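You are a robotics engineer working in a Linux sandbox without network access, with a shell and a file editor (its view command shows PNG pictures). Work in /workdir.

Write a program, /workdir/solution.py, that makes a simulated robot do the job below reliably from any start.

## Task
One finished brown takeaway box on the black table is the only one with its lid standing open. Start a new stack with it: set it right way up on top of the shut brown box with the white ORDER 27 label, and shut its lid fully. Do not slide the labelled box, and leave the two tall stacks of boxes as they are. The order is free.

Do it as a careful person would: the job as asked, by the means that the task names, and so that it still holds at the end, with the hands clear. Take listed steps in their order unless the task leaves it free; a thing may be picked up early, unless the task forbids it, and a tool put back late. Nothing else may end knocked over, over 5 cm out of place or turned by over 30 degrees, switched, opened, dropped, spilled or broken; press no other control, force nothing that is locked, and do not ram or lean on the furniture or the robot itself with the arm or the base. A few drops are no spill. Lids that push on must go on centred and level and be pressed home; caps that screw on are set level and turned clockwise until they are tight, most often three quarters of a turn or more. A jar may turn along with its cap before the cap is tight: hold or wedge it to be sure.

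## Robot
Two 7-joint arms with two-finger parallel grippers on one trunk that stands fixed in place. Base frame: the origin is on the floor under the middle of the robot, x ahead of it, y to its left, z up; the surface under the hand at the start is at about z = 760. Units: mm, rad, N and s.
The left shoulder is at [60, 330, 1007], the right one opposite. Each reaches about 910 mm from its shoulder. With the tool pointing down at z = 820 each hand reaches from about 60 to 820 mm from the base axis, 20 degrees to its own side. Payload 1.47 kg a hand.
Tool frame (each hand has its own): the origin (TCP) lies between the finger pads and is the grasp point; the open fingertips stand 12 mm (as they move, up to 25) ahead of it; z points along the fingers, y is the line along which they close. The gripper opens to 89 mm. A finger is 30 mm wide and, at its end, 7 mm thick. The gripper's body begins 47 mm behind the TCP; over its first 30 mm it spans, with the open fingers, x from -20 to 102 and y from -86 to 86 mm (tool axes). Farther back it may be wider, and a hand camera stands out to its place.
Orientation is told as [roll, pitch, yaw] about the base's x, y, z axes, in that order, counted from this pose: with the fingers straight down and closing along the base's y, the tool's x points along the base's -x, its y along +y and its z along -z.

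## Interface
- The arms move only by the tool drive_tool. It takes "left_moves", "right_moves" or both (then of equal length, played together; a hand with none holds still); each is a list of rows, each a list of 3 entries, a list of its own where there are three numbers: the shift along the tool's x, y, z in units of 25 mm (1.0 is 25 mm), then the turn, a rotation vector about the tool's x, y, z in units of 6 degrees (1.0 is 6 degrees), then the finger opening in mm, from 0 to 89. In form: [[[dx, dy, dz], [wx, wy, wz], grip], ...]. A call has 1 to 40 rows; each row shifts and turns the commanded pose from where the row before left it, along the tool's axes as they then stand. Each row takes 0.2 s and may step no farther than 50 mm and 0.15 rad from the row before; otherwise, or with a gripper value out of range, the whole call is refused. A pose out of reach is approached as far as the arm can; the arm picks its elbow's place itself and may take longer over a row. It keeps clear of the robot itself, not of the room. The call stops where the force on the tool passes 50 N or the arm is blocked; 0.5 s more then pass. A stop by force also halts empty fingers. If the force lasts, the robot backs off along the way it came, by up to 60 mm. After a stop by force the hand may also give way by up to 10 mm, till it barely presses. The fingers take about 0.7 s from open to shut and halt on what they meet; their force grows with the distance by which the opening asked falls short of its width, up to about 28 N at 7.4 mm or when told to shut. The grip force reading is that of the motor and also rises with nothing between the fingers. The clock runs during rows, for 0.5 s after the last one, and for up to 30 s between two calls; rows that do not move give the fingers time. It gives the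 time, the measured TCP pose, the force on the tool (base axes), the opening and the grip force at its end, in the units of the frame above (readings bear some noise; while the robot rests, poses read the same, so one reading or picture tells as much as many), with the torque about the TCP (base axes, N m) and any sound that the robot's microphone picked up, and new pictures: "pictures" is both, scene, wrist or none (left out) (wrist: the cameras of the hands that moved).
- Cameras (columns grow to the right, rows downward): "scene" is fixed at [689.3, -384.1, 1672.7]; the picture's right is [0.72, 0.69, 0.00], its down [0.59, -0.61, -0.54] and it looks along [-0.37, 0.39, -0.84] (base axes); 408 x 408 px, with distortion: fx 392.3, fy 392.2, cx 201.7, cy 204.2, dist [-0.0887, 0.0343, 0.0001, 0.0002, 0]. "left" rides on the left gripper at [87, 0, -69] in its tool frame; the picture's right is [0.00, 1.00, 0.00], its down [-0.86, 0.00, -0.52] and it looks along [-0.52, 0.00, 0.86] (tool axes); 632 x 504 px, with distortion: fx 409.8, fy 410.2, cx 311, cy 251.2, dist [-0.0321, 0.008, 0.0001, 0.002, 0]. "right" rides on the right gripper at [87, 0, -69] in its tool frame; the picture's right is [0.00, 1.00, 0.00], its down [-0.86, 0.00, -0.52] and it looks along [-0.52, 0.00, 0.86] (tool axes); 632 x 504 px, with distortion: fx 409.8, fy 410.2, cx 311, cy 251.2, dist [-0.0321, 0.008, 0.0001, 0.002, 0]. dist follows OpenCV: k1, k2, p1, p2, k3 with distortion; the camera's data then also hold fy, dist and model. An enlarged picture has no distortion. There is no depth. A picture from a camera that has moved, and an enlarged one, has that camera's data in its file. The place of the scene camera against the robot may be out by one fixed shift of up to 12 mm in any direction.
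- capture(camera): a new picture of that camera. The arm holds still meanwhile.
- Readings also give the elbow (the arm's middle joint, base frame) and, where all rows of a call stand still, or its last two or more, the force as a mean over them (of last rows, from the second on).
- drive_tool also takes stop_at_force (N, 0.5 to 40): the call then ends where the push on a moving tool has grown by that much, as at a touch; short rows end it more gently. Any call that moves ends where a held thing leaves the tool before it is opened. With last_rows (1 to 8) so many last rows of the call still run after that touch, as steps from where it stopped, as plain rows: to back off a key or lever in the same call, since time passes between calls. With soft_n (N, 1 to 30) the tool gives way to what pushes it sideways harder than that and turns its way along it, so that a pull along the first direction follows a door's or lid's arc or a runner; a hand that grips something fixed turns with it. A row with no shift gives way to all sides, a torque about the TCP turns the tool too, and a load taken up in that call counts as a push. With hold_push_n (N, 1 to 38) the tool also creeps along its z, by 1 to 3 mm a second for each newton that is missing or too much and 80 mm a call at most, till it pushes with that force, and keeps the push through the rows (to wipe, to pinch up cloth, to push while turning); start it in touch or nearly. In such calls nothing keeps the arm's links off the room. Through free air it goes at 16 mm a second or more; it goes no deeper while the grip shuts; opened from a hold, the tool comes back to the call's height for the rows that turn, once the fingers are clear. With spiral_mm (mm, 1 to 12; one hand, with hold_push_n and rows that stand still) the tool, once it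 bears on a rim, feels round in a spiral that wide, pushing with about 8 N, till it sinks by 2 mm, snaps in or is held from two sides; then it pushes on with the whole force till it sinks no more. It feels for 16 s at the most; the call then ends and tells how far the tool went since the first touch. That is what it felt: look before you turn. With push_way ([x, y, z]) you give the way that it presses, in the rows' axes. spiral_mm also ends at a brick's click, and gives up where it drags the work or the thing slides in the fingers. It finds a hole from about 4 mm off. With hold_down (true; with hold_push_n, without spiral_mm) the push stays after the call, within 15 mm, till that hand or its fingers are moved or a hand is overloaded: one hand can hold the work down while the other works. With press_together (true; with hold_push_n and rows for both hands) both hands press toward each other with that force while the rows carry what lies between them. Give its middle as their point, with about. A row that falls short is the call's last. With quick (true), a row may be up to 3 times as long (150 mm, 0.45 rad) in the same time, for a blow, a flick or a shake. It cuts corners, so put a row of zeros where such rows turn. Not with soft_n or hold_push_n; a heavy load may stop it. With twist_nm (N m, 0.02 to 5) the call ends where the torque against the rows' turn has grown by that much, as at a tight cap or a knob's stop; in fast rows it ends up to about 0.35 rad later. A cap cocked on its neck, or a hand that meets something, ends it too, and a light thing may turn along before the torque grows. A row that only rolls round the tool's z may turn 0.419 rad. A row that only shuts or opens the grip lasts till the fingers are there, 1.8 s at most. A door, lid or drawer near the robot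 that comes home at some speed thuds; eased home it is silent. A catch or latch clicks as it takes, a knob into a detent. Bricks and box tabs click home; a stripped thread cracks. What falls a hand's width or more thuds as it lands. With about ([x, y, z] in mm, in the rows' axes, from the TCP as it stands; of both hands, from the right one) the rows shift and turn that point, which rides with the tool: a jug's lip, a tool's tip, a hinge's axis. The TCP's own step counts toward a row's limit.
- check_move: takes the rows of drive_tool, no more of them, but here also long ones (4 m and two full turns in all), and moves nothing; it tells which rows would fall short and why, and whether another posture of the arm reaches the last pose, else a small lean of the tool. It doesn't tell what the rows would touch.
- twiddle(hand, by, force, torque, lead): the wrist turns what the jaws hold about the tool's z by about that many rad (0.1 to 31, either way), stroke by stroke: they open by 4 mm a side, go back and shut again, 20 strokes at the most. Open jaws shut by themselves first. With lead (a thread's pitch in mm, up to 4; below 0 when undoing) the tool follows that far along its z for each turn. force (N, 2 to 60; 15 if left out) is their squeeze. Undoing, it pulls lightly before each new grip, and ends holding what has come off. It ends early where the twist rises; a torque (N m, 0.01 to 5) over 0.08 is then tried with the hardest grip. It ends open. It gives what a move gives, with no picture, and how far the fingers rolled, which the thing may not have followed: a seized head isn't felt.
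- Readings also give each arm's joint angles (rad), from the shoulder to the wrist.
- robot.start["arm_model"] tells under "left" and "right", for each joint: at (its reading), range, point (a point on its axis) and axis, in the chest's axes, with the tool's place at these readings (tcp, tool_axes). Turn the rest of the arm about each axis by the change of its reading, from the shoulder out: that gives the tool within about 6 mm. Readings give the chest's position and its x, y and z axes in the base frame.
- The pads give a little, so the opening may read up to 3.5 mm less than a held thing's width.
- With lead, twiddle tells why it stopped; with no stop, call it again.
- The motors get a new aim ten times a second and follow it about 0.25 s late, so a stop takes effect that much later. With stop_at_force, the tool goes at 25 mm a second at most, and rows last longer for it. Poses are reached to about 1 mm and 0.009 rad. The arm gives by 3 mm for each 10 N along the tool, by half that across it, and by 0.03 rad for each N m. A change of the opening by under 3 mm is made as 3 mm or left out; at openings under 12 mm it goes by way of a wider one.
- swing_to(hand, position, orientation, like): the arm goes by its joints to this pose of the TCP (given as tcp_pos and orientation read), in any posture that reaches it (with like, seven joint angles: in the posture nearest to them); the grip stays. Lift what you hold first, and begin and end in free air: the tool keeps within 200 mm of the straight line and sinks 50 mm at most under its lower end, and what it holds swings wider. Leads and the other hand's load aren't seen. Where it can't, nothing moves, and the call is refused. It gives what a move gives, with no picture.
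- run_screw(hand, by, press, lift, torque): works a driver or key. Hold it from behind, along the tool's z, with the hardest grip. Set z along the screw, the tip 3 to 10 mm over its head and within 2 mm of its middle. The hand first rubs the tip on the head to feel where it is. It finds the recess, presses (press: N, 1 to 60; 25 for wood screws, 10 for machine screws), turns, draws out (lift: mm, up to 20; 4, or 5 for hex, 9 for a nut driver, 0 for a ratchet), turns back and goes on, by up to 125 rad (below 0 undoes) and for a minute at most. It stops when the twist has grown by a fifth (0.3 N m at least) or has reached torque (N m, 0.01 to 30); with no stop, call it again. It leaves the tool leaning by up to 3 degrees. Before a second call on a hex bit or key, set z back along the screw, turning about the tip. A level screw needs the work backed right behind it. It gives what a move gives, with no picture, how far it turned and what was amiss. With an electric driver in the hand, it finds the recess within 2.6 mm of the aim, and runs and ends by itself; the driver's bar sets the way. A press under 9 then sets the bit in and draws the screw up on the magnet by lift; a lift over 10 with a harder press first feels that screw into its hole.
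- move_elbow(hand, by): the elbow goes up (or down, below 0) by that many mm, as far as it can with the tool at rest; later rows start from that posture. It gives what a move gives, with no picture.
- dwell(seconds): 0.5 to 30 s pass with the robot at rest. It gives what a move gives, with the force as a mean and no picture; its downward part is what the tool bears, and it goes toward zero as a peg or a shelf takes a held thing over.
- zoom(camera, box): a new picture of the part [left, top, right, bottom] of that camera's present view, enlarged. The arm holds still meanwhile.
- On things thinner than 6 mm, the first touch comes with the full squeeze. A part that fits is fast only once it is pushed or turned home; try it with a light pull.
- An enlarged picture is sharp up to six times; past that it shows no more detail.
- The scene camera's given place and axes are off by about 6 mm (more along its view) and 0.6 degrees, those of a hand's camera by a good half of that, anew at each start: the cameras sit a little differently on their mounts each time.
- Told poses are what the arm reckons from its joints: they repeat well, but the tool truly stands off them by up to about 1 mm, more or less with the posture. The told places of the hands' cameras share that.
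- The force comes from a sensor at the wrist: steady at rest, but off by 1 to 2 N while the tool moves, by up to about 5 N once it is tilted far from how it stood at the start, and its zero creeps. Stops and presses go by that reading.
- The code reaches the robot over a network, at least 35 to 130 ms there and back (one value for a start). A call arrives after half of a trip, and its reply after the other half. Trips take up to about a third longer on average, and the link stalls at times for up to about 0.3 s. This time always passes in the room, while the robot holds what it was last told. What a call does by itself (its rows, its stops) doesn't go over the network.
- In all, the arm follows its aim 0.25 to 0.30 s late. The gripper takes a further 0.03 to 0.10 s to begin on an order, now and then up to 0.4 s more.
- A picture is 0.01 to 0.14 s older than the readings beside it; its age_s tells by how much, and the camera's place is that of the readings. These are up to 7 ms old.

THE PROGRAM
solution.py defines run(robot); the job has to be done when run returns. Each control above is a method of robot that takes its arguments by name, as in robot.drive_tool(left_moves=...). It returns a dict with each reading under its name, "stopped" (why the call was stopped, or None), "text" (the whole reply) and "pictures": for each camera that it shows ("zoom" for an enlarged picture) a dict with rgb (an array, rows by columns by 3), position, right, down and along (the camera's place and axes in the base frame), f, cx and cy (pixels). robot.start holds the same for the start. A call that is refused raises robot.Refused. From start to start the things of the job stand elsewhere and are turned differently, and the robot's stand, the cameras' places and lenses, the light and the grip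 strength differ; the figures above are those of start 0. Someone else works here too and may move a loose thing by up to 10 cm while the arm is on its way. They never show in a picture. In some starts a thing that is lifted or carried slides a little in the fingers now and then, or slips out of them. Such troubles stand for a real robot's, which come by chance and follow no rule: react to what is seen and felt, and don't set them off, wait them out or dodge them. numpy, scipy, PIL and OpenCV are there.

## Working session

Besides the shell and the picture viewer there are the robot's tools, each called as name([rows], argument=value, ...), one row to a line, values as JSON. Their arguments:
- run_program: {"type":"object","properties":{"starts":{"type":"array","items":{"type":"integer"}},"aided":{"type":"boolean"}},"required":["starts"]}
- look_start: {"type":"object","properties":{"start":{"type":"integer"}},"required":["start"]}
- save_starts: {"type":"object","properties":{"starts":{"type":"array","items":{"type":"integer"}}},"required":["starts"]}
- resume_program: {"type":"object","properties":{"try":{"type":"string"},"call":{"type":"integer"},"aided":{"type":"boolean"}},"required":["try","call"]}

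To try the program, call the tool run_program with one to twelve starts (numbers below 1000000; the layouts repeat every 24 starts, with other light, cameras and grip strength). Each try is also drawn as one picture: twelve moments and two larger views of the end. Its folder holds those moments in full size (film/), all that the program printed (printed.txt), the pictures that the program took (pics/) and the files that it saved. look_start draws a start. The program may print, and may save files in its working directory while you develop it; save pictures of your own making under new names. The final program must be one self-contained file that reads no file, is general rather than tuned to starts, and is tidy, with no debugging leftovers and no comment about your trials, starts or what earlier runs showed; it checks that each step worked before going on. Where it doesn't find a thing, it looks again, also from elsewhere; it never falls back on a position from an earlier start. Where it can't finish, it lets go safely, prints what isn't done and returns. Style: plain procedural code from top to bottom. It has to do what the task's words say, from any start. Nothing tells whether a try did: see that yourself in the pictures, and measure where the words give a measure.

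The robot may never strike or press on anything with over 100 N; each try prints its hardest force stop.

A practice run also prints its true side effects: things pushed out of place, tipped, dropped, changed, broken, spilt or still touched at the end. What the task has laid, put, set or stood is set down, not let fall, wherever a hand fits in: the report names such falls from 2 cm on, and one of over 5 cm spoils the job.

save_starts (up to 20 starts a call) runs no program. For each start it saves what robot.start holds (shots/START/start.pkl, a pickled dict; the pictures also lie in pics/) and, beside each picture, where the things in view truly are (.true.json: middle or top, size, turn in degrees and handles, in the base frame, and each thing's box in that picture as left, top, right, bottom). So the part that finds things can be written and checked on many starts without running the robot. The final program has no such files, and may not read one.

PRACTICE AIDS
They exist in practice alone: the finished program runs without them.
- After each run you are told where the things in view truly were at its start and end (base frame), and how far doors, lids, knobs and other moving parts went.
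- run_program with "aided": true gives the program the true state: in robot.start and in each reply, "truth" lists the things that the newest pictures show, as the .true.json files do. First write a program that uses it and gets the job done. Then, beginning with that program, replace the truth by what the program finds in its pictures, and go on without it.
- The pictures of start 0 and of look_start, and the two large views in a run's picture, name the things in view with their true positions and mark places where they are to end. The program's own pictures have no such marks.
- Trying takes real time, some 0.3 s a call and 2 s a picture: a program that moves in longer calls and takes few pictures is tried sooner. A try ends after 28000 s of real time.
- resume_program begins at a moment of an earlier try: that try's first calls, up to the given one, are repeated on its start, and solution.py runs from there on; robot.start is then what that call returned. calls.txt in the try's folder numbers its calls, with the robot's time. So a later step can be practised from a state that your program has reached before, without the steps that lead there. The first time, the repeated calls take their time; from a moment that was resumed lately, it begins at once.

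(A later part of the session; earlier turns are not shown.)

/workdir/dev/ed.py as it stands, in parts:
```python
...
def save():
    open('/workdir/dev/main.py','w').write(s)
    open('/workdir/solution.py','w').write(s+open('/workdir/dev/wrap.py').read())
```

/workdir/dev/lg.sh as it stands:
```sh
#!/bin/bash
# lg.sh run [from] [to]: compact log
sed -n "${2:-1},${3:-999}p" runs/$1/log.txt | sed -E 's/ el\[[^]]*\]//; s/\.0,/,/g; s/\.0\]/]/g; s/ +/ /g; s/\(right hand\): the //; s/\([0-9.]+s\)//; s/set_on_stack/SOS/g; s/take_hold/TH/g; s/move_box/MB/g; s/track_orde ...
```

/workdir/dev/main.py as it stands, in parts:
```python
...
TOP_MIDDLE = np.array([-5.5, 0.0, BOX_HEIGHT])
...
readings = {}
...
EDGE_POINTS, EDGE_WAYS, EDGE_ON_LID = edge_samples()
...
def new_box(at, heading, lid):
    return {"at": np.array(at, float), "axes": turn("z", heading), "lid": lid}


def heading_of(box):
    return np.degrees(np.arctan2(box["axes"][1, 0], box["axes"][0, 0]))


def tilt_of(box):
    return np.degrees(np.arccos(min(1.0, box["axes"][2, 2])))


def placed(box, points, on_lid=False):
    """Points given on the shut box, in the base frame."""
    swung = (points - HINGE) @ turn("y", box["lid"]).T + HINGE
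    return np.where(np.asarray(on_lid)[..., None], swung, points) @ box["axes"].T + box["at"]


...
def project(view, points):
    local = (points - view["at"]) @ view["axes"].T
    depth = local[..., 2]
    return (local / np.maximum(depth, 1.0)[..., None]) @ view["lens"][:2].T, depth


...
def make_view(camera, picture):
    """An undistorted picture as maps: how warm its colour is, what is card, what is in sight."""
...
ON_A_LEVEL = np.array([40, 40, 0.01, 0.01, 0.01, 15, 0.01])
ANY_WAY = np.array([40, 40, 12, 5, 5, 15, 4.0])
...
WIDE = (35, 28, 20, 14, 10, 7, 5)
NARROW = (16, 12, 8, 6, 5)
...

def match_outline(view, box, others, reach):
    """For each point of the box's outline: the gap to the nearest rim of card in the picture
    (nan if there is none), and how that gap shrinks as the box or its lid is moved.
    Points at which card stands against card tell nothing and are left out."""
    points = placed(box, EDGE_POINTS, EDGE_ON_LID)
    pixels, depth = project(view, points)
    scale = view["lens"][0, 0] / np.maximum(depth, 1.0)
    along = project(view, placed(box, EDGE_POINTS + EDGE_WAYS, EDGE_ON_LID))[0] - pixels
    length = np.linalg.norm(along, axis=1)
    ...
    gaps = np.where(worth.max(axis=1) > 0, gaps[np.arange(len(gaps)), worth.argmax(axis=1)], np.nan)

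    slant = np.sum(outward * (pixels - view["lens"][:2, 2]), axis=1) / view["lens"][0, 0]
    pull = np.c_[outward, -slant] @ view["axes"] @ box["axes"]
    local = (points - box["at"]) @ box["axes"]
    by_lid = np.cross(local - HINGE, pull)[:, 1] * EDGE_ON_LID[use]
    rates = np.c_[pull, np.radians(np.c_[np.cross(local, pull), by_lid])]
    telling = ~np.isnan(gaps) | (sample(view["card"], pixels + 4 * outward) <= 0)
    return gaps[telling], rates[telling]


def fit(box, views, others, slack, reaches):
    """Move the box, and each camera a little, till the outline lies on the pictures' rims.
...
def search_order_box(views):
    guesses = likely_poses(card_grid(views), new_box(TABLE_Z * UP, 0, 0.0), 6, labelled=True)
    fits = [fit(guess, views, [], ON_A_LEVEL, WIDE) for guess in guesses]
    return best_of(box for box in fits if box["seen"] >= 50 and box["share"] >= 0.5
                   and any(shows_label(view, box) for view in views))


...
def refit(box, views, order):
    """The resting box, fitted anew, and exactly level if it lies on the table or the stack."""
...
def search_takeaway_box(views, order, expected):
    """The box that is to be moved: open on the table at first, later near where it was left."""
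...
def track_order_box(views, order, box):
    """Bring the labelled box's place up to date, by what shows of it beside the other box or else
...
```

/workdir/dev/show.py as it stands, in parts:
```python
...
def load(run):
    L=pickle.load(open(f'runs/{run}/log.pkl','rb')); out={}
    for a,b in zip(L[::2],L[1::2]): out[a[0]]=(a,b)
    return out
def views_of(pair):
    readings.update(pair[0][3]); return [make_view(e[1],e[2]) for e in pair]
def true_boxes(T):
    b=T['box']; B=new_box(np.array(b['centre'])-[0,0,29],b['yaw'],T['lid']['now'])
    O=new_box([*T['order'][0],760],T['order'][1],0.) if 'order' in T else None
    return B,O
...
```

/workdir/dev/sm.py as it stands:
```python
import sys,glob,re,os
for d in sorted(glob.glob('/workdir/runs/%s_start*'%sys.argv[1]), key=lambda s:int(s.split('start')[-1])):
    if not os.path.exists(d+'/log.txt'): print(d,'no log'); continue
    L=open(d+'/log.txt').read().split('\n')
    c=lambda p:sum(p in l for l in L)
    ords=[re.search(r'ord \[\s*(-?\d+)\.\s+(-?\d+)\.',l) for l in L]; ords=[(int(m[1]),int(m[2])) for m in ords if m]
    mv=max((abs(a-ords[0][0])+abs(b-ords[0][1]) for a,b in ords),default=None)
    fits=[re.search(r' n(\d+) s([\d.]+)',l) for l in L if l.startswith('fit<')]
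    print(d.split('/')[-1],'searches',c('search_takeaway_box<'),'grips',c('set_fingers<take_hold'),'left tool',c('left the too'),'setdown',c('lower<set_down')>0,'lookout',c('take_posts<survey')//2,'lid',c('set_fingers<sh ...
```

```bash
cd /workdir; python dev/sm.py 017; bash dev/lg.sh 017_start13 | grep -v "refit<TH\|take_posts" | cut -c1-130 | head -80
```

```text
017_start1 searches 3 grips 1 left tool 0 setdown False lookout 0 lid 1 carry stops 0 order moved 0 min n/s 66 0.98
017_start3 searches 4 grips 2 left tool 1 setdown False lookout 0 lid 1 carry stops 0 order moved 1 min n/s 65 0.98
017_start4 searches 3 grips 1 left tool 0 setdown False lookout 0 lid 1 carry stops 0 order moved 0 min n/s 64 0.95
017_start5 searches 5 grips 1 left tool 0 setdown False lookout 1 lid 1 carry stops 0 order moved 1 min n/s 68 0.98
017_start6 searches 3 grips 1 left tool 0 setdown False lookout 0 lid 1 carry stops 0 order moved 0 min n/s 66 0.98
017_start7 searches 5 grips 1 left tool 0 setdown False lookout 1 lid 1 carry stops 0 order moved 1 min n/s 69 0.95
017_start8 searches 4 grips 1 left tool 0 setdown False lookout 0 lid 1 carry stops 0 order moved 0 min n/s 69 0.98
017_start9 searches 3 grips 1 left tool 0 setdown False lookout 0 lid 1 carry stops 0 order moved 0 min n/s 65 0.97
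017_start11 searches 3 grips 1 left tool 0 setdown False lookout 0 lid 1 carry stops 0 order moved 0 min n/s 64 0.99
017_start13 searches 5 grips 2 left tool 1 setdown False lookout 0 lid 1 carry stops 0 order moved 0 min n/s 66 0.93
017_start14 searches 3 grips 1 left tool 0 setdown False lookout 0 lid 1 carry stops 0 order moved 0 min n/s 67 0.97
017_start16 searches 3 grips 1 left tool 0 setdown False lookout 0 lid 1 carry stops 0 order moved 0 min n/s 64 0.98
search_order_box<survey: [490.1 291.6 789. ] h89.9 t0.0 l0.0 n135 s0.97  || T [520, -81, 789] 90.0 tilt 0 lid 98.0 ord [500. 280.]
SEARCH<survey: [516.5 -85.3 789. ] h89.7 t0.0 l98.0 n277 s0.99  || T [520, -81, 789] 90.0 tilt 0 lid 98.0 ord [500. 280.]
 ord True [490.1 291.7 789. ] h89.9 t0.0 l0.0 n135 s0.98
 #7 r TH<MB t9 [ 406. -113. 891.] w60.0 F[0.2, 0.3, 0.3] 
 #10 r TH<MB t11 [407. -72. 845.] w60.0 F[0.3, -0.3, 0.4] 
 #13 r MB t14 [ 409. -152. 1065.] w60.0 F[0.2, -0.1, 0.2] 
SEARCH<survey: [584.9 -83.5 789. ] h106.2 t0.0 l98.0 n261 s0.99  || T [594, -79, 789] 106.0 tilt 0 lid 98.0 ord [500. 280.]
 ord True [492.3 286. 789. ] h89.6 t0.0 l0.0 n31 s0.97
 #20 r TH<MB t20 [ 492. -140. 890.] w60.0 F[0.2, 0.3, 0.7] 
 #23 r TH<MB t22 [ 482. -101. 845.] w60.0 F[0.2, 0, 0.7] 
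 #26 r TH<MB t25 [470. -62. 800.] w60.0 F[0.1, 0.1, 0.5] 
 #29 r set_fingers<TH t27 [470. -62. 800.] w2.0 F[0.6, 0.5, 1.1] 
fit<SOS: [586.3 -82.8 789. ] h106.2 t0.0 l97.9 n124 s0.96  || T [586, -82, 789] 106.0 tilt 0 lid 98.0 ord [500. 280.]
 #32 r carry<SOS t28 [470. -62. 825.] w2.0 F[0.4, 0.3, -0.4] 
 #33 r carry<SOS t30 [470. -63. 896.] w2.0 F[0.3, 0.3, -0.3] 
fit<SOS: [586.5 -84.5 882.2] h106.3 t0.1 l98.0 n104 s0.93  || T [586, -82, 884] 106.0 tilt 0 lid 98.0 ord [500. 280.]
 ord True [498.5 289.3 789. ] h89.3 t0.0 l0.0 n35 s1.00
 #36 l SOS<MB t33 [ 391. 181. 1170.] w88.8 F[-0.2, -0.3, 0] 
 #37 r carry<SOS t36 [464. -9. 896.] w0.0 F[0, 0.2, 0.8] 6 held thing left the tool; the commanded 
 #38 r set_fingers<let_go t37 [463. -9. 896.] w54.8 F[0.2, 0.1, 0.8] 
 #39 r let_go<MB t39 [464. -9. 864.] w54.8 F[0.1, 0.1, 0.6] 
 #40 r let_go<MB t43 [ 489. -142. 898.] w54.8 F[0, 0.2, 0.5] 
 #41 r let_go<MB t45 [ 489. -141. 1097.] w60.0 F[0.3, 0.4, 0.4] 
 #42 l MB t46 [ 372. 268. 1171.] w88.8 F[0.1, -0.1, 0.4] 
SEARCH<survey: [568.6 -53.5 789. ] h103.3 t0.0 l98.0 n267 s0.99  || T [578, -48, 789] 104.0 tilt 0 lid 98.0 ord [500. 280.]
 ord True [490.5 287.5 789. ] h89.1 t0.0 l0.0 n106 s0.98
 #49 r TH<MB t52 [ 474. -105. 889.] w60.0 F[0, 0.4, 0.9] 
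 #52 r TH<MB t54 [465. -66. 845.] w60.0 F[-0.1, 0.5, 0.6] 
 #55 r TH<MB t58 [456. -27. 801.] w60.0 F[0.1, 0.1, 0.7] 
 #58 r set_fingers<TH t60 [456. -27. 801.] w2.0 F[0.2, 0.3, 2.1] 
fit<SOS: [570.9 -52.9 789.8] h103.5 t0.1 l98.2 n125 s0.96  || T [570, -50, 789] 104.0 tilt 0 lid 98.0 ord [500. 280.]
 #61 r carry<SOS t61 [454. -27. 825.] w2.0 F[0.2, 0.2, -0.4] 
 #62 r carry<SOS t64 [457. -27. 896.] w2.0 F[0.3, 0.2, -0.4] 
fit<SOS: [572. -52.4 883.4] h103.7 t0.2 l98.0 n105 s0.95  || T [572, -49, 885] 104.0 tilt 0 lid 98.0 ord [500. 280.]
search_order_box<ord: None  || T [572, -49, 885] 104.0 tilt 0 lid 98.0 ord [500. 280.]
 ord False [490.5 287.5 789. ] h89.1 t0.0 l0.0 n106 s0.98
 #65 l SOS<MB t66 [ 378. 201. 1171.] w88.8 F[-0.2, -0.4, -0.1] 
 #66 r carry<SOS t72 [440. 112. 898.] w2.0 F[0.1, 0.1, -0.3] 
fit<SOS: [545. 58.9 884.8] h89.2 t1.9 l98.0 n66 s0.94  || T [545, 61, 884] 89.0 tilt 2 lid 98.0 ord [500. 280.]
 ord True [499.5 289.8 789. ] h89.9 t0.0 l0.0 n60 s0.98
 #69 l SOS<MB t74 [ 355. 314. 1171.] w88.8 F[-0.1, -0.7, 0.3] 
 #70 r carry<SOS t79 [417. 221. 900.] w2.0 F[0.1, 0, -0.4] 
fit<SOS: [522.8 169.2 883.4] h89.6 t0.3 l98.0 n67 s1.00  || T [522, 172, 883] 90.0 tilt 0 lid 98.0 ord [500. 280.]
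 ord True [499.3 290.5 789. ] h89.0 t0.0 l0.0 n79 s0.98
 #73 l SOS<MB t81 [ 333. 427. 1171.] w88.8 F[0.3, -1, 0] 
 #74 r carry<SOS t86 [394. 337. 900.] w2.0 F[0.1, 0, -0.3] 
fit<SOS: [499. 283.8 884. ] h89.1 t3.5 l98.0 n95 s1.00  || T [499, 287, 884] 89.0 tilt 4 lid 98.0 ord [500. 280.]
 ord True [497. 288.2 789. ] h88.7 t0.0 l0.0 n51 s0.96
 #77 r carry<SOS t87 [392. 333. 904.] w2.0 F[0.2, 0, -0.3] 
 #78 r lower<SOS t91 [392. 334. 872.] w2.0 F[0.3, 0.1, 0.9] 14 TOUCH
 #79 r lower<SOS t92 [392. 334. 872.] w2.0 F[0.3, 0, 1.2] 3 TOUCH
 #80 r set_fingers<let_go t94 [392. 334. 872.] w54.5 F[0.1, 0.1, 0.5] 
 #81 r let_go<MB t94 [392. 334. 863.] w54.5 F[0.3, 0.4, 0.5] 
 #82 r let_go<MB t98 [389. 199. 896.] w54.5 F[0.1, 0.2, 0.5] 
 #83 r let_go<MB t100 [ 389. 200. 1097.] w59.6 F[0, 0.3, 0.4] 
 #84 l MB t101 [ 331. 430. 1171.] w88.8 F[-0.3, -0.7, 0.1] 
 #85 r MB t104 [ 330. 70. 1193.] w88.4 F[0.1, 0.4, 0.3] 
SEARCH<survey: [494. 279. 853.] h87.9 t0.0 l98.0 n221 s0.96  || T [497, 284, 853] 89.0 tilt 0 lid 98.0 ord [500. 280.]
 ord True [496.4 282.8 789. ] h89.8 t0.0 l0.0 n103 s0.94
 #88 l shut_lid t108 [ 502. 531. 1158.] w0.0 F[-0.2, -0.5, 1] 
refit<shut_lid: [497.9 276. 853. ] h88.2 t0.0 l98.0 n129 s0.99  || T [497, 284, 853] 89.0 tilt 0 lid 98.0 ord [500. 280.]
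 #91 l shut_lid t110 [ 503. 531. 1053.] w0.0 F[-0.4, -0.4, 0.3] 
 #92 l shut_lid t118 [492. 203. 934.] w0.0 F[-0.4, -0.1, 0.3] 
 #93 l shut_lid t121 [491. 202. 913.] w0.0 F[-0.2, 0, 0.7] 10 (left hand): the TOUCH
 #94 l shut_lid t124 [ 329. 424. 1172.] w0.0 F[0.1, -0.1, 0.2] 
 #95 l set_fingers<shut_lid t126 [ 329. 423. 1171.] w88.8 F[-0.3, -0.5, 0.4] 
SEARCH<survey: [497.3 267.9 853. ] h-1.0 t0.0 l-0.6 n112 s0.72  || T [497, 283, 853] 89.0 tilt 0 lid -0.0 ord [500. 280.]
 ord True [495.4 286.3 789. ] h89.9 t0.0 l0.0 n111 s0.93
```

View /workdir/runs/017_start13/film.png

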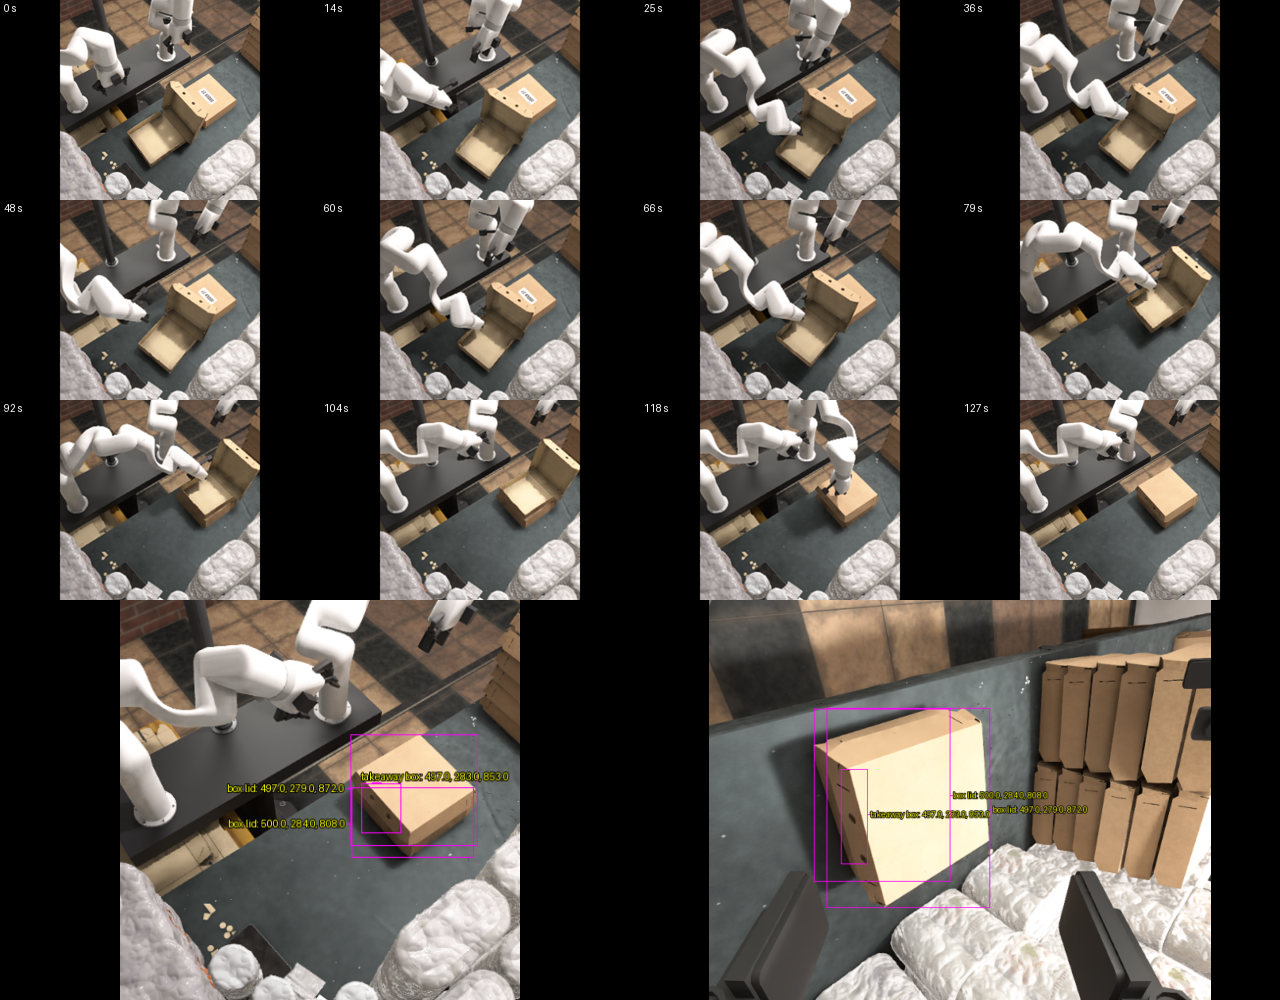

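```bash
cd /workdir; cat dev/show.py | head -40; for d in runs/017_*; do echo $d $(grep search_takeaway $d/log.txt | tail -2 | sed -E 's/.*survey: //; s/\([0-9.]+s\)//; s/tilt.*//; s/ +/ /g'); done
```

```text
"""show.py run n1 n2 ... : draws the pairs of pictures whose left capture is call n, with the true boxes fitted"""
import sys,pickle; sys.path.insert(0,'dev')
import main as M
from main import *
from PIL import Image
def load(run):
    L=pickle.load(open(f'runs/{run}/log.pkl','rb')); out={}
    for a,b in zip(L[::2],L[1::2]): out[a[0]]=(a,b)
    return out
def views_of(pair):
    readings.update(pair[0][3]); return [make_view(e[1],e[2]) for e in pair]
def true_boxes(T):
    b=T['box']; B=new_box(np.array(b['centre'])-[0,0,29],b['yaw'],T['lid']['now'])
    O=new_box([*T['order'][0],760],T['order'][1],0.) if 'order' in T else None
    return B,O
def picture(view,pic,boxes):
    img=cv2.undistort(pic['rgb'],view['lens'],np.array(pic.get('dist',[0]*5),float)).copy()
    img=(img*(0.55+0.45*view['clear'][...,None])).astype(np.uint8)
    for b in boxes:
        others=[o for o in boxes if o is not b]
        keep={}
        old=M.sample
        gaps,rates,px=outline(view,b,others)
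        for g,p in zip(gaps,px):
            cv2.circle(img,(int(round(p[0])),int(round(p[1]))),2,(255,0,0) if np.isnan(g) else (0,255,0) if abs(g)<3.5 else (255,255,0),-1)
    return img
def outline(view,b,others):
    rec=[]; old=M.sample
    def spy(image,pixels):
        rec.append(pixels); return old(image,pixels)
    M.sample=spy
    try: g,r=M.match_outline(view,b,others,7)[:2]
    finally: M.sample=old
    if len(g)==0: return [],[],[]
    line=[p for p in rec if p.ndim==3][-1]
    return g,r,line[:,line.shape[1]//2]
if __name__=='__main__':
    rows=[]
    for arg in sys.argv[1:]:
        if '_start' in arg: P=load(arg); continue
runs/017_start1 [546.6 182.3 853. ] h90.2 t0.0 l98.0 n247 s0.97 || T [549.0, 183.0, 853.0] 89.0 [545. 183.4 853. ] h89.3 t0.0 l0.8 n162 s1.00 || T [549.0, 183.0, 853.0] 89.0
runs/017_start11 [499.9 234.6 853. ] h89.9 t0.0 l98.0 n220 s0.93 || T [500.0, 237.0, 853.0] 90.0 [497.8 234.4 853. ] h89.7 t0.0 l-0.2 n161 s1.00 || T [500.0, 237.0, 853.0] 90.0
runs/017_start13 [494. 279. 853.] h87.9 t0.0 l98.0 n221 s0.96 || T [497.0, 284.0, 853.0] 89.0 [497.3 267.9 853. ] h-1.0 t0.0 l-0.6 n112 s0.72 || T [497.0, 283.0, 853.0] 89.0
runs/017_start14 [445.2 227.8 853. ] h90.1 t0.0 l98.0 n219 s0.90 || T [448.0, 232.0, 853.0] 89.0 [444. 227.8 853. ] h89.8 t0.0 l0.7 n158 s0.98 || T [448.0, 231.0, 853.0] 89.0
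runs/017_start16 [503.5 284.6 853. ] h90.6 t0.0 l98.0 n207 s0.92 || T [500.0, 287.0, 853.0] 90.0 [501.5 284.9 853. ] h90.4 t0.0 l-0.2 n160 s1.00 || T [500.0, 287.0, 853.0] 90.0
runs/017_start3 [549.1 236.2 853. ] h90.0 t0.0 l98.0 n248 s0.98 || T [550.0, 235.0, 853.0] 89.0 [547.6 236.9 853. ] h89.7 t0.0 l0.2 n162 s1.00 || T [550.0, 235.0, 853.0] 89.0
runs/017_start4 [498.9 175.2 853. ] h89.6 t0.0 l98.0 n221 s0.87 || T [498.0, 184.0, 853.0] 89.0 [496.9 176.1 853. ] h88.9 t0.0 l0.3 n161 s1.00 || T [498.0, 183.0, 853.0] 89.0
runs/017_start5 [505.3 283.3 853. ] h89.9 t0.0 l98.0 n207 s0.96 || T [500.0, 286.0, 853.0] 90.0 [503.8 282.2 853. ] h90.3 t0.0 l0.2 n144 s0.89 || T [500.0, 286.0, 853.0] 90.0
runs/017_start6 [550.6 233.4 853. ] h89.8 t0.0 l98.0 n221 s0.99 || T [550.0, 235.0, 853.0] 90.0 [548.7 233.6 853. ] h89.5 t0.0 l0.3 n162 s1.00 || T [550.0, 235.0, 853.0] 90.0
runs/017_start7 [450.9 231.9 853. ] h90.3 t0.0 l98.0 n228 s0.90 || T [450.0, 235.0, 853.0] 89.0 [448.7 234.9 853. ] h89.4 t0.0 l0.3 n162 s1.00 || T [450.0, 235.0, 853.0] 89.0
runs/017_start8 [549.9 237.8 853. ] h89.3 t0.0 l98.0 n221 s0.88 || T [550.0, 235.0, 853.0] 89.0 [547.9 238.1 853. ] h89.1 t0.0 l-0.0 n159 s0.99 || T [550.0, 235.0, 853.0] 89.0
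runs/017_start9 [498.6 285.2 853. ] h89.7 t0.0 l98.0 n220 s0.99 || T [500.0, 284.0, 853.0] 89.0 [496.4 285. 853. ] h89.5 t0.0 l0.2 n162 s1.00 || T [500.0, 284.0, 853.0] 89.0
```

```bash
cd /workdir; sed -n 40,60p dev/show.py; cat > dev/t5.py <<'EOF'
import sys; sys.path.insert(0,'dev')
from show import *
run=sys.argv[1]; P=load(run); n=int(sys.argv[2]) if len(sys.argv)>2 else max(P)
V=views_of(P[n]); B,O=true_boxes(P[n][1][4])
f=lambda b:'%s h%.1f t%.1f l%.1f n%s s%.2f m%.0f sh%s'%(np.round(b['at'],1),heading_of(b),tilt_of(b),b['lid'],b['seen'],b['share'],b['merit'],np.round(b['shifts'].ravel()))
a=fit(B,V,[O],ANY_WAY,WIDE); print('any',f(a)); r=refit(B,V,O); print('refit',f(r)); print('lvl',f(fit(B,V,[O],ON_A_LEVEL,NARROW)))
print('search',f(search_takeaway_box(V,O,B)))
ims=[]
for v,e in zip(V,P[n]):
    img=cv2.undistort(e[2]['rgb'],v['lens'],np.array(e[2].get('dist',[0]*5),float)).copy()
    img=(img*(0.55+0.45*v['clear'][...,None])).astype(np.uint8)
    for p in project(v,placed(B,EDGE_POINTS,EDGE_ON_LID))[0]: cv2.circle(img,(int(p[0]),int(p[1])),1,(0,255,0),-1)
    ims.append(np.vstack([img,cv2.cvtColor(np.clip(v['warm']*200+60,0,255).astype(np.uint8),cv2.COLOR_GRAY2RGB)]))
Image.fromarray(np.hstack(ims)).save('dev/v.png')
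EOF
python dev/t5.py 017_start13
```

```text
        if '_start' in arg: P=load(arg); continue
        pair=P[int(arg)]; V=views_of(pair); B,O=true_boxes(pair[1][4]); row=[]
        for v,e in zip(V,pair):
            bs=[fit(B,[v],[O] if O else [],ANY_WAY,NARROW)]+([fit(O,[v],[B],ON_A_LEVEL,NARROW)] if O else [])
            print(arg,e[1],[(b['seen'],round(b['share'],2)) for b in bs])
            row.append(picture(v,e[2],bs))
        rows.append(np.hstack(row))
    Image.fromarray(np.vstack(rows)).save('dev/v.png')
any [492.3 272.2 823.6] h91.0 t2.7 l-1.2 n127 s0.71 m69 sh[ 3. -2.  1. -3.  2. -1.]
refit [493.4 272.2 824. ] h90.5 t0.0 l-1.2 n130 s0.75 m68 sh[ 2. -2.  1. -2.  2. -1.]
lvl [492.4 275.5 824. ] h89.1 t0.0 l-0.0 n116 s0.73 m68 sh[ 3. -2.  1. -3.  2.  0.]
search [492.2 272.2 824. ] h90.3 t0.0 l-1.1 n124 s0.70 m63 sh[ 2. -3.  1. -2.  3. -1.]
```

View /workdir/dev/v.png

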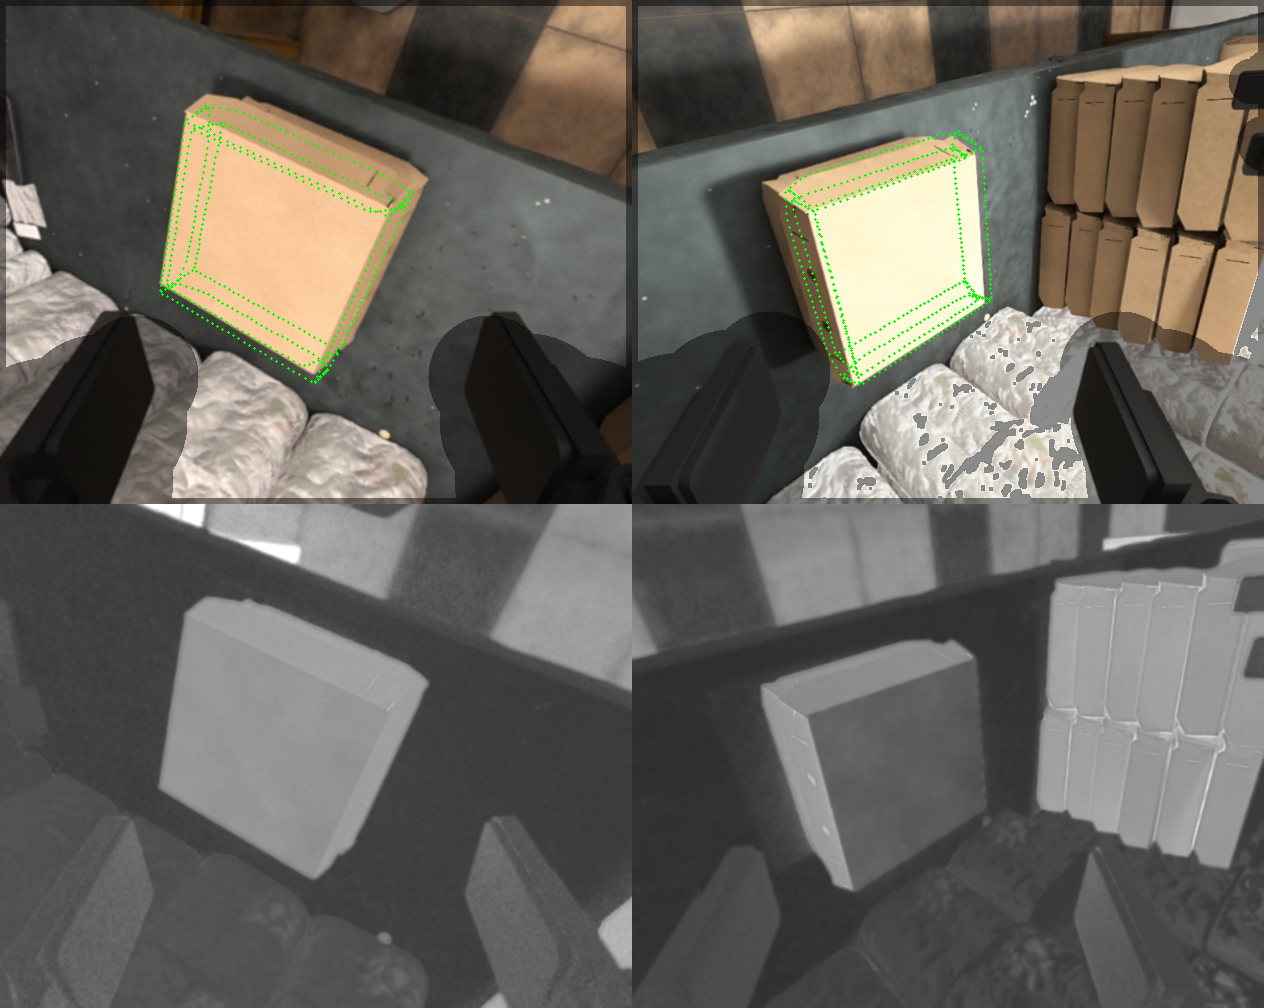

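```bash
cd /workdir; cat > dev/t5.py <<'EOF'
import sys,inspect; sys.path.insert(0,'dev')
from show import *
src=inspect.getsource(M.match_outline).replace('return gaps[telling], rates[telling]','return gaps[telling], pixels[telling]').replace('def match_outline','def mo')
exec(src,M.__dict__)
run=sys.argv[1]; P=load(run); n=int(sys.argv[2]) if len(sys.argv)>2 else max(P)
V=views_of(P[n]); B,O=true_boxes(P[n][1][4])
f=lambda b:'%s h%.1f t%.1f l%.1f n%s s%.2f m%.0f sh%s'%(np.round(b['at'],1),heading_of(b),tilt_of(b),b['lid'],b['seen'],b['share'],b['merit'],np.round(b['shifts'].ravel()))
O=fit(O,V,[B],ON_A_LEVEL,NARROW); print('order',f(O))
a=fit(B,V,[O],ANY_WAY,WIDE); print('any',f(a)); r=refit(B,V,O); print('refit',f(r)); print('lvl',f(fit(B,V,[O],ON_A_LEVEL,NARROW)))
print('search',f(search_takeaway_box(V,O,B)))
ims=[]
for v,e,sh in zip(V,P[n],r['shifts']):
    img=cv2.undistort(e[2]['rgb'],v['lens'],np.array(e[2].get('dist',[0]*5),float)).copy()
    img=(img*(0.55+0.45*v['clear'][...,None])).astype(np.uint8)
    for g,p in zip(*M.mo({**v,'at':v['at']+sh},r,[O],5)):
        cv2.circle(img,(int(round(p[0])),int(round(p[1]))),2,(255,0,0) if np.isnan(g) else (0,255,0) if abs(g)<3.5 else (0,0,255),-1)
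    ims.append(img)
Image.fromarray(np.hstack(ims)).save('dev/v.png')
EOF
python dev/t5.py 017_start13
```

```text
order [495.4 273.3 760. ] h-90.5 t0.0 l-0.0 n126 s0.98 m97 sh[ 5. -3.  1. -5.  3. -0.]
any [493.7 275.3 822.1] h89.1 t0.7 l-0.3 n117 s0.74 m69 sh[ 3. -1.  1. -3.  1. -0.]
refit [493.2 275.5 824. ] h89.2 t0.0 l-0.3 n118 s0.75 m72 sh[ 3. -2.  1. -3.  2.  0.]
lvl [492.4 275.7 824. ] h89.1 t0.0 l-0.0 n117 s0.74 m70 sh[ 3. -2.  1. -3.  2.  0.]
search [497.  267.6 824. ] h-1.0 t0.0 l-0.6 n124 s0.76 m76 sh[ 2. -1.  2. -2.  1. -1.]
```

View /workdir/dev/v.png

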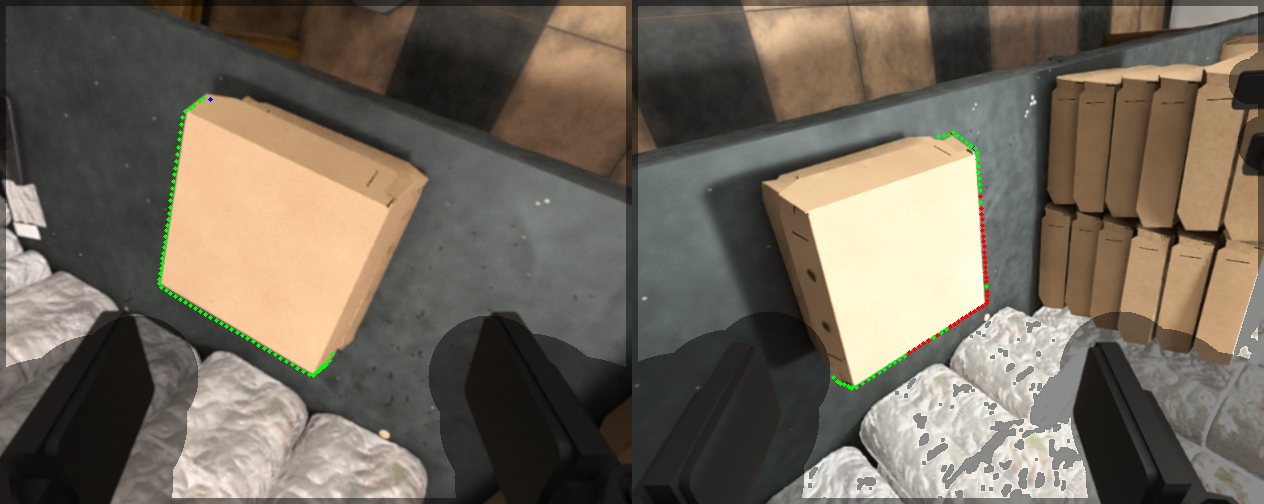

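save_starts(starts=[100,101,102,103,104,105,106,107,108,109,110,111,112,113,114,115,116,117,118,119])

```text
shots/100: start.pkl, pics/000_scene.true.json, pics/000_right.true.json, pics/000_left.true.json
shots/101: start.pkl, pics/000_scene.true.json, pics/000_right.true.json, pics/000_left.true.json
shots/102: start.pkl, pics/000_scene.true.json, pics/000_right.true.json, pics/000_left.true.json
shots/103: start.pkl, pics/000_scene.true.json, pics/000_right.true.json, pics/000_left.true.json
shots/104: start.pkl, pics/000_scene.true.json, pics/000_right.true.json, pics/000_left.true.json
shots/105: start.pkl, pics/000_scene.true.json, pics/000_right.true.json, pics/000_left.true.json
shots/106: start.pkl, pics/000_scene.true.json, pics/000_right.true.json, pics/000_left.true.json
shots/107: start.pkl, pics/000_scene.true.json, pics/000_right.true.json, pics/000_left.true.json
shots/108: start.pkl, pics/000_scene.true.json, pics/000_right.true.json, pics/000_left.true.json
shots/109: start.pkl, pics/000_scene.true.json, pics/000_right.true.json, pics/000_left.true.json
shots/110: start.pkl, pics/000_scene.true.json, pics/000_right.true.json, pics/000_left.true.json
shots/111: start.pkl, pics/000_scene.true.json, pics/000_right.true.json, pics/000_left.true.json
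shots/112: start.pkl, pics/000_scene.true.json, pics/000_right.true.json, pics/000_left.true.json
shots/113: start.pkl, pics/000_scene.true.json, pics/000_right.true.json, pics/000_left.true.json
shots/114: start.pkl, pics/000_scene.true.json, pics/000_right.true.json, pics/000_left.true.json
shots/115: start.pkl, pics/000_scene.true.json, pics/000_right.true.json, pics/000_left.true.json
shots/116: start.pkl, pics/000_scene.true.json, pics/000_right.true.json, pics/000_left.true.json
shots/117: start.pkl, pics/000_scene.true.json, pics/000_right.true.json, pics/000_left.true.json
shots/118: start.pkl, pics/000_scene.true.json, pics/000_right.true.json, pics/000_left.true.json
shots/119: start.pkl, pics/000_scene.true.json, pics/000_right.true.json, pics/000_left.true.json
```

save_starts(starts=[120,121,122,123,124,125,126,127,128,129,130,131,132,133,134,135,136,137,138,139])

```text
shots/120: start.pkl, pics/000_scene.true.json, pics/000_right.true.json, pics/000_left.true.json
shots/121: start.pkl, pics/000_scene.true.json, pics/000_right.true.json, pics/000_left.true.json
shots/122: start.pkl, pics/000_scene.true.json, pics/000_right.true.json, pics/000_left.true.json
shots/123: start.pkl, pics/000_scene.true.json, pics/000_right.true.json, pics/000_left.true.json
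shots/124: start.pkl, pics/000_scene.true.json, pics/000_right.true.json, pics/000_left.true.json
shots/125: start.pkl, pics/000_scene.true.json, pics/000_right.true.json, pics/000_left.true.json
shots/126: start.pkl, pics/000_scene.true.json, pics/000_right.true.json, pics/000_left.true.json
shots/127: start.pkl, pics/000_scene.true.json, pics/000_right.true.json, pics/000_left.true.json
shots/128: start.pkl, pics/000_scene.true.json, pics/000_right.true.json, pics/000_left.true.json
shots/129: start.pkl, pics/000_scene.true.json, pics/000_right.true.json, pics/000_left.true.json
shots/130: start.pkl, pics/000_scene.true.json, pics/000_right.true.json, pics/000_left.true.json
shots/131: start.pkl, pics/000_scene.true.json, pics/000_right.true.json, pics/000_left.true.json
shots/132: start.pkl, pics/000_scene.true.json, pics/000_right.true.json, pics/000_left.true.json
shots/133: start.pkl, pics/000_scene.true.json, pics/000_right.true.json, pics/000_left.true.json
shots/134: start.pkl, pics/000_scene.true.json, pics/000_right.true.json, pics/000_left.true.json
shots/135: start.pkl, pics/000_scene.true.json, pics/000_right.true.json, pics/000_left.true.json
shots/136: start.pkl, pics/000_scene.true.json, pics/000_right.true.json, pics/000_left.true.json
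shots/137: start.pkl, pics/000_scene.true.json, pics/000_right.true.json, pics/000_left.true.json
shots/138: start.pkl, pics/000_scene.true.json, pics/000_right.true.json, pics/000_left.true.json
shots/139: start.pkl, pics/000_scene.true.json, pics/000_right.true.json, pics/000_left.true.json
```

save_starts(starts=[140,141,142,143,144,145,146,147,148,149,150,151,152,153,154,155,156,157,158,159])

```text
shots/140: start.pkl, pics/000_scene.true.json, pics/000_right.true.json, pics/000_left.true.json
shots/141: start.pkl, pics/000_scene.true.json, pics/000_right.true.json, pics/000_left.true.json
shots/142: start.pkl, pics/000_scene.true.json, pics/000_right.true.json, pics/000_left.true.json
shots/143: start.pkl, pics/000_scene.true.json, pics/000_right.true.json, pics/000_left.true.json
shots/144: start.pkl, pics/000_scene.true.json, pics/000_right.true.json, pics/000_left.true.json
shots/145: start.pkl, pics/000_scene.true.json, pics/000_right.true.json, pics/000_left.true.json
shots/146: start.pkl, pics/000_scene.true.json, pics/000_right.true.json, pics/000_left.true.json
shots/147: start.pkl, pics/000_scene.true.json, pics/000_right.true.json, pics/000_left.true.json
shots/148: start.pkl, pics/000_scene.true.json, pics/000_right.true.json, pics/000_left.true.json
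shots/149: start.pkl, pics/000_scene.true.json, pics/000_right.true.json, pics/000_left.true.json
shots/150: start.pkl, pics/000_scene.true.json, pics/000_right.true.json, pics/000_left.true.json
shots/151: start.pkl, pics/000_scene.true.json, pics/000_right.true.json, pics/000_left.true.json
shots/152: start.pkl, pics/000_scene.true.json, pics/000_right.true.json, pics/000_left.true.json
shots/153: start.pkl, pics/000_scene.true.json, pics/000_right.true.json, pics/000_left.true.json
shots/154: start.pkl, pics/000_scene.true.json, pics/000_right.true.json, pics/000_left.true.json
shots/155: start.pkl, pics/000_scene.true.json, pics/000_right.true.json, pics/000_left.true.json
shots/156: start.pkl, pics/000_scene.true.json, pics/000_right.true.json, pics/000_left.true.json
shots/157: start.pkl, pics/000_scene.true.json, pics/000_right.true.json, pics/000_left.true.json
shots/158: start.pkl, pics/000_scene.true.json, pics/000_right.true.json, pics/000_left.true.json
shots/159: start.pkl, pics/000_scene.true.json, pics/000_right.true.json, pics/000_left.true.json
```

```bash
cd /workdir; cat dev/t2.py; ls shots | wc -l
```

```text
import sys,pickle,json,time; sys.path.insert(0,'dev')
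from main import *
for s in range(24):
    d=pickle.load(open(f'shots/{s}/start.pkl','rb')); th=[]
    for c in ['scene','right','left']: th+=json.load(open(f'shots/{s}/pics/000_{c}.true.json'))['things']
    b=[t for t in th if t['name']=='takeaway box'][0]; c=np.array(b['centre'])-[0,0,29]
    o={12:(610,209,-75),17:(505,286,164),2:(523,256.5,86.5)}.get(s,(c[0]-20,c[1]+360.5,-90))
    readings.update(d); t=time.time()
    V=[make_view(h,d['pictures'][h]) for h in('left','right')]
    O=search_order_box(V)
    if O is None: print(s,'no order'); continue
    B=search_takeaway_box(V,O,None)
    if B is None: print(s,'no box'); continue
    O2=fit(O,V,[B],ON_A_LEVEL,NARROW); Ot=new_box([o[0],o[1],760],o[2],0)
    print(s,'order',(placed(O2,TOP_MIDDLE)-placed(Ot,TOP_MIDDLE))[:2].round(1),round((heading_of(O2)-o[2]+90)%360-90,1),O['seen'],round(O['share'],2),round(O2['share'],2),'| box',(B['at']-c).round(1),round(heading_of(B),1),round(tilt_of(B),1),round(B['lid'],1),B['seen'],round(B['share'],2),'t %.1f'%(time.time()-t))
84
```

```bash
cd /workdir; nproc; cat > dev/t2.py <<'EOF'
import os; os.environ['OMP_NUM_THREADS']='1'; os.environ['OPENBLAS_NUM_THREADS']='1'
import sys,pickle,json,time; sys.path.insert(0,'dev')
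from main import *
from multiprocessing import Pool
cv2.setNumThreads(1)
gain=np.array(eval(sys.argv[1]) if len(sys.argv)>1 else 1.0); verbose=len(sys.argv)>2
def one(s):
    d=pickle.load(open(f'shots/{s}/start.pkl','rb')); th=[]
    for c in ['scene','right','left']: th+=json.load(open(f'shots/{s}/pics/000_{c}.true.json'))['things']
    b=[t for t in th if t['name']=='takeaway box'][0]; c=np.array(b['centre'])-[0,0,29]
    o={12:(610,209,-75),17:(505,286,164),2:(523,256.5,86.5)}.get(s%24,(c[0]-20,c[1]+360.5,-90))
    readings.update(d)
    for h in('left','right'): d['pictures'][h]['rgb']=np.clip(d['pictures'][h]['rgb']*gain,0,255).astype(np.uint8)
    V=[make_view(h,d['pictures'][h]) for h in('left','right')]
    Ot=new_box([o[0],o[1],760],o[2],0)
    px=project(V[0],placed(Ot,np.array([[x,y,64.] for x in(-80,80) for y in(-80,80)])))[0].astype(int); px=np.clip(px,0,[631,503])
    col=np.median(d['pictures']['left']['rgb'][px[:,1],px[:,0]],axis=0)
    O=search_order_box(V)
    if O is None: return s,'no order',col
    B=search_takeaway_box(V,O,None)
    if B is None: return s,'no box',col
    tr=track_order_box(V,O,B)
    eo=np.linalg.norm((placed(O,TOP_MIDDLE)-placed(Ot,TOP_MIDDLE))[:2]); eb=np.linalg.norm(B['at']-c)
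    ok=tr and eo<22 and eb<15 and abs(heading_of(B)-b['yaw'])<3
    return s,'ok' if ok else 'BAD',col,round(eo),round(eb),O['seen'],round(O['share'],2),B['seen'],round(B['share'],2)
R=Pool().map(one,sorted(int(s) for s in os.listdir('shots')))
for r in R:
    if r[1]!='ok' or verbose: print(*r)
G=[r for r in R if r[1]=='ok']; A=np.array([r[3:] for r in G]); C=np.array([r[2] for r in R])
print(len(G),'of',len(R),'ok; max err',A[:,:2].max(0),'min n/share',A[:,2:].min(0),'top colour range',C.min(0),C.max(0))
EOF
python dev/t2.py; python dev/t2.py 1.25;  python dev/t2.py 0.6
```

```text
2
108 no order [252. 204. 158.]
132 no order [254.5 254.  204. ]
136 no order [254.5 254.5 223. ]
144 no order [255.  252.5 213. ]
80 of 84 ok; max err [10.  7.] min n/share [ 96.     0.95 218.     0.93] top colour range [173.  147.  109.5] [255.  254.5 223. ]
103 no order [255. 255. 247.]
108 no order [255. 254. 197.]
114 no order [255. 255. 254.]
116 no order [255. 255. 247.]
118 no order [255. 255. 231.]
120 no order [255. 255. 239.]
124 no order [255.  255.  212.5]
127 no order [255. 255. 221.]
129 no order [255.  255.  203.5]
132 no box [255. 255. 254.]
135 no order [255.  255.  242.5]
136 no order [255. 255. 255.]
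138 no order [255. 255. 222.]
142 no order [255.  255.  234.5]
144 no order [255. 255. 255.]
149 no order [255.  255.  238.5]
153 no order [255. 254. 201.]
157 no order [255.  255.  253.5]
66 of 84 ok; max err [10.  7.] min n/share [ 97.     0.92 208.     0.92] top colour range [215.5 183.  136.5] [255. 255. 255.]
132 no order [152.5 152.  122. ]
136 no order [152.5 152.5 133.5]
144 no order [153.  151.5 127.5]
81 of 84 ok; max err [10.  6.] min n/share [ 97.     0.96 218.     0.93] top colour range [103.5  88.   65. ] [153.  152.5 133.5]
```

```bash
cd /workdir; python - <<'EOF'
import pickle,numpy as np,cv2
rows=[]
for s in (108,132,136,144):
    d=pickle.load(open(f'shots/{s}/start.pkl','rb'))
    rows.append(np.hstack([cv2.resize(d['pictures'][h]['rgb'],(440,352),interpolation=cv2.INTER_AREA) for h in('left','right','scene')]))
cv2.imwrite('dev/v.png',np.vstack(rows)[...,::-1])
EOF
```

```text
(no output)
```

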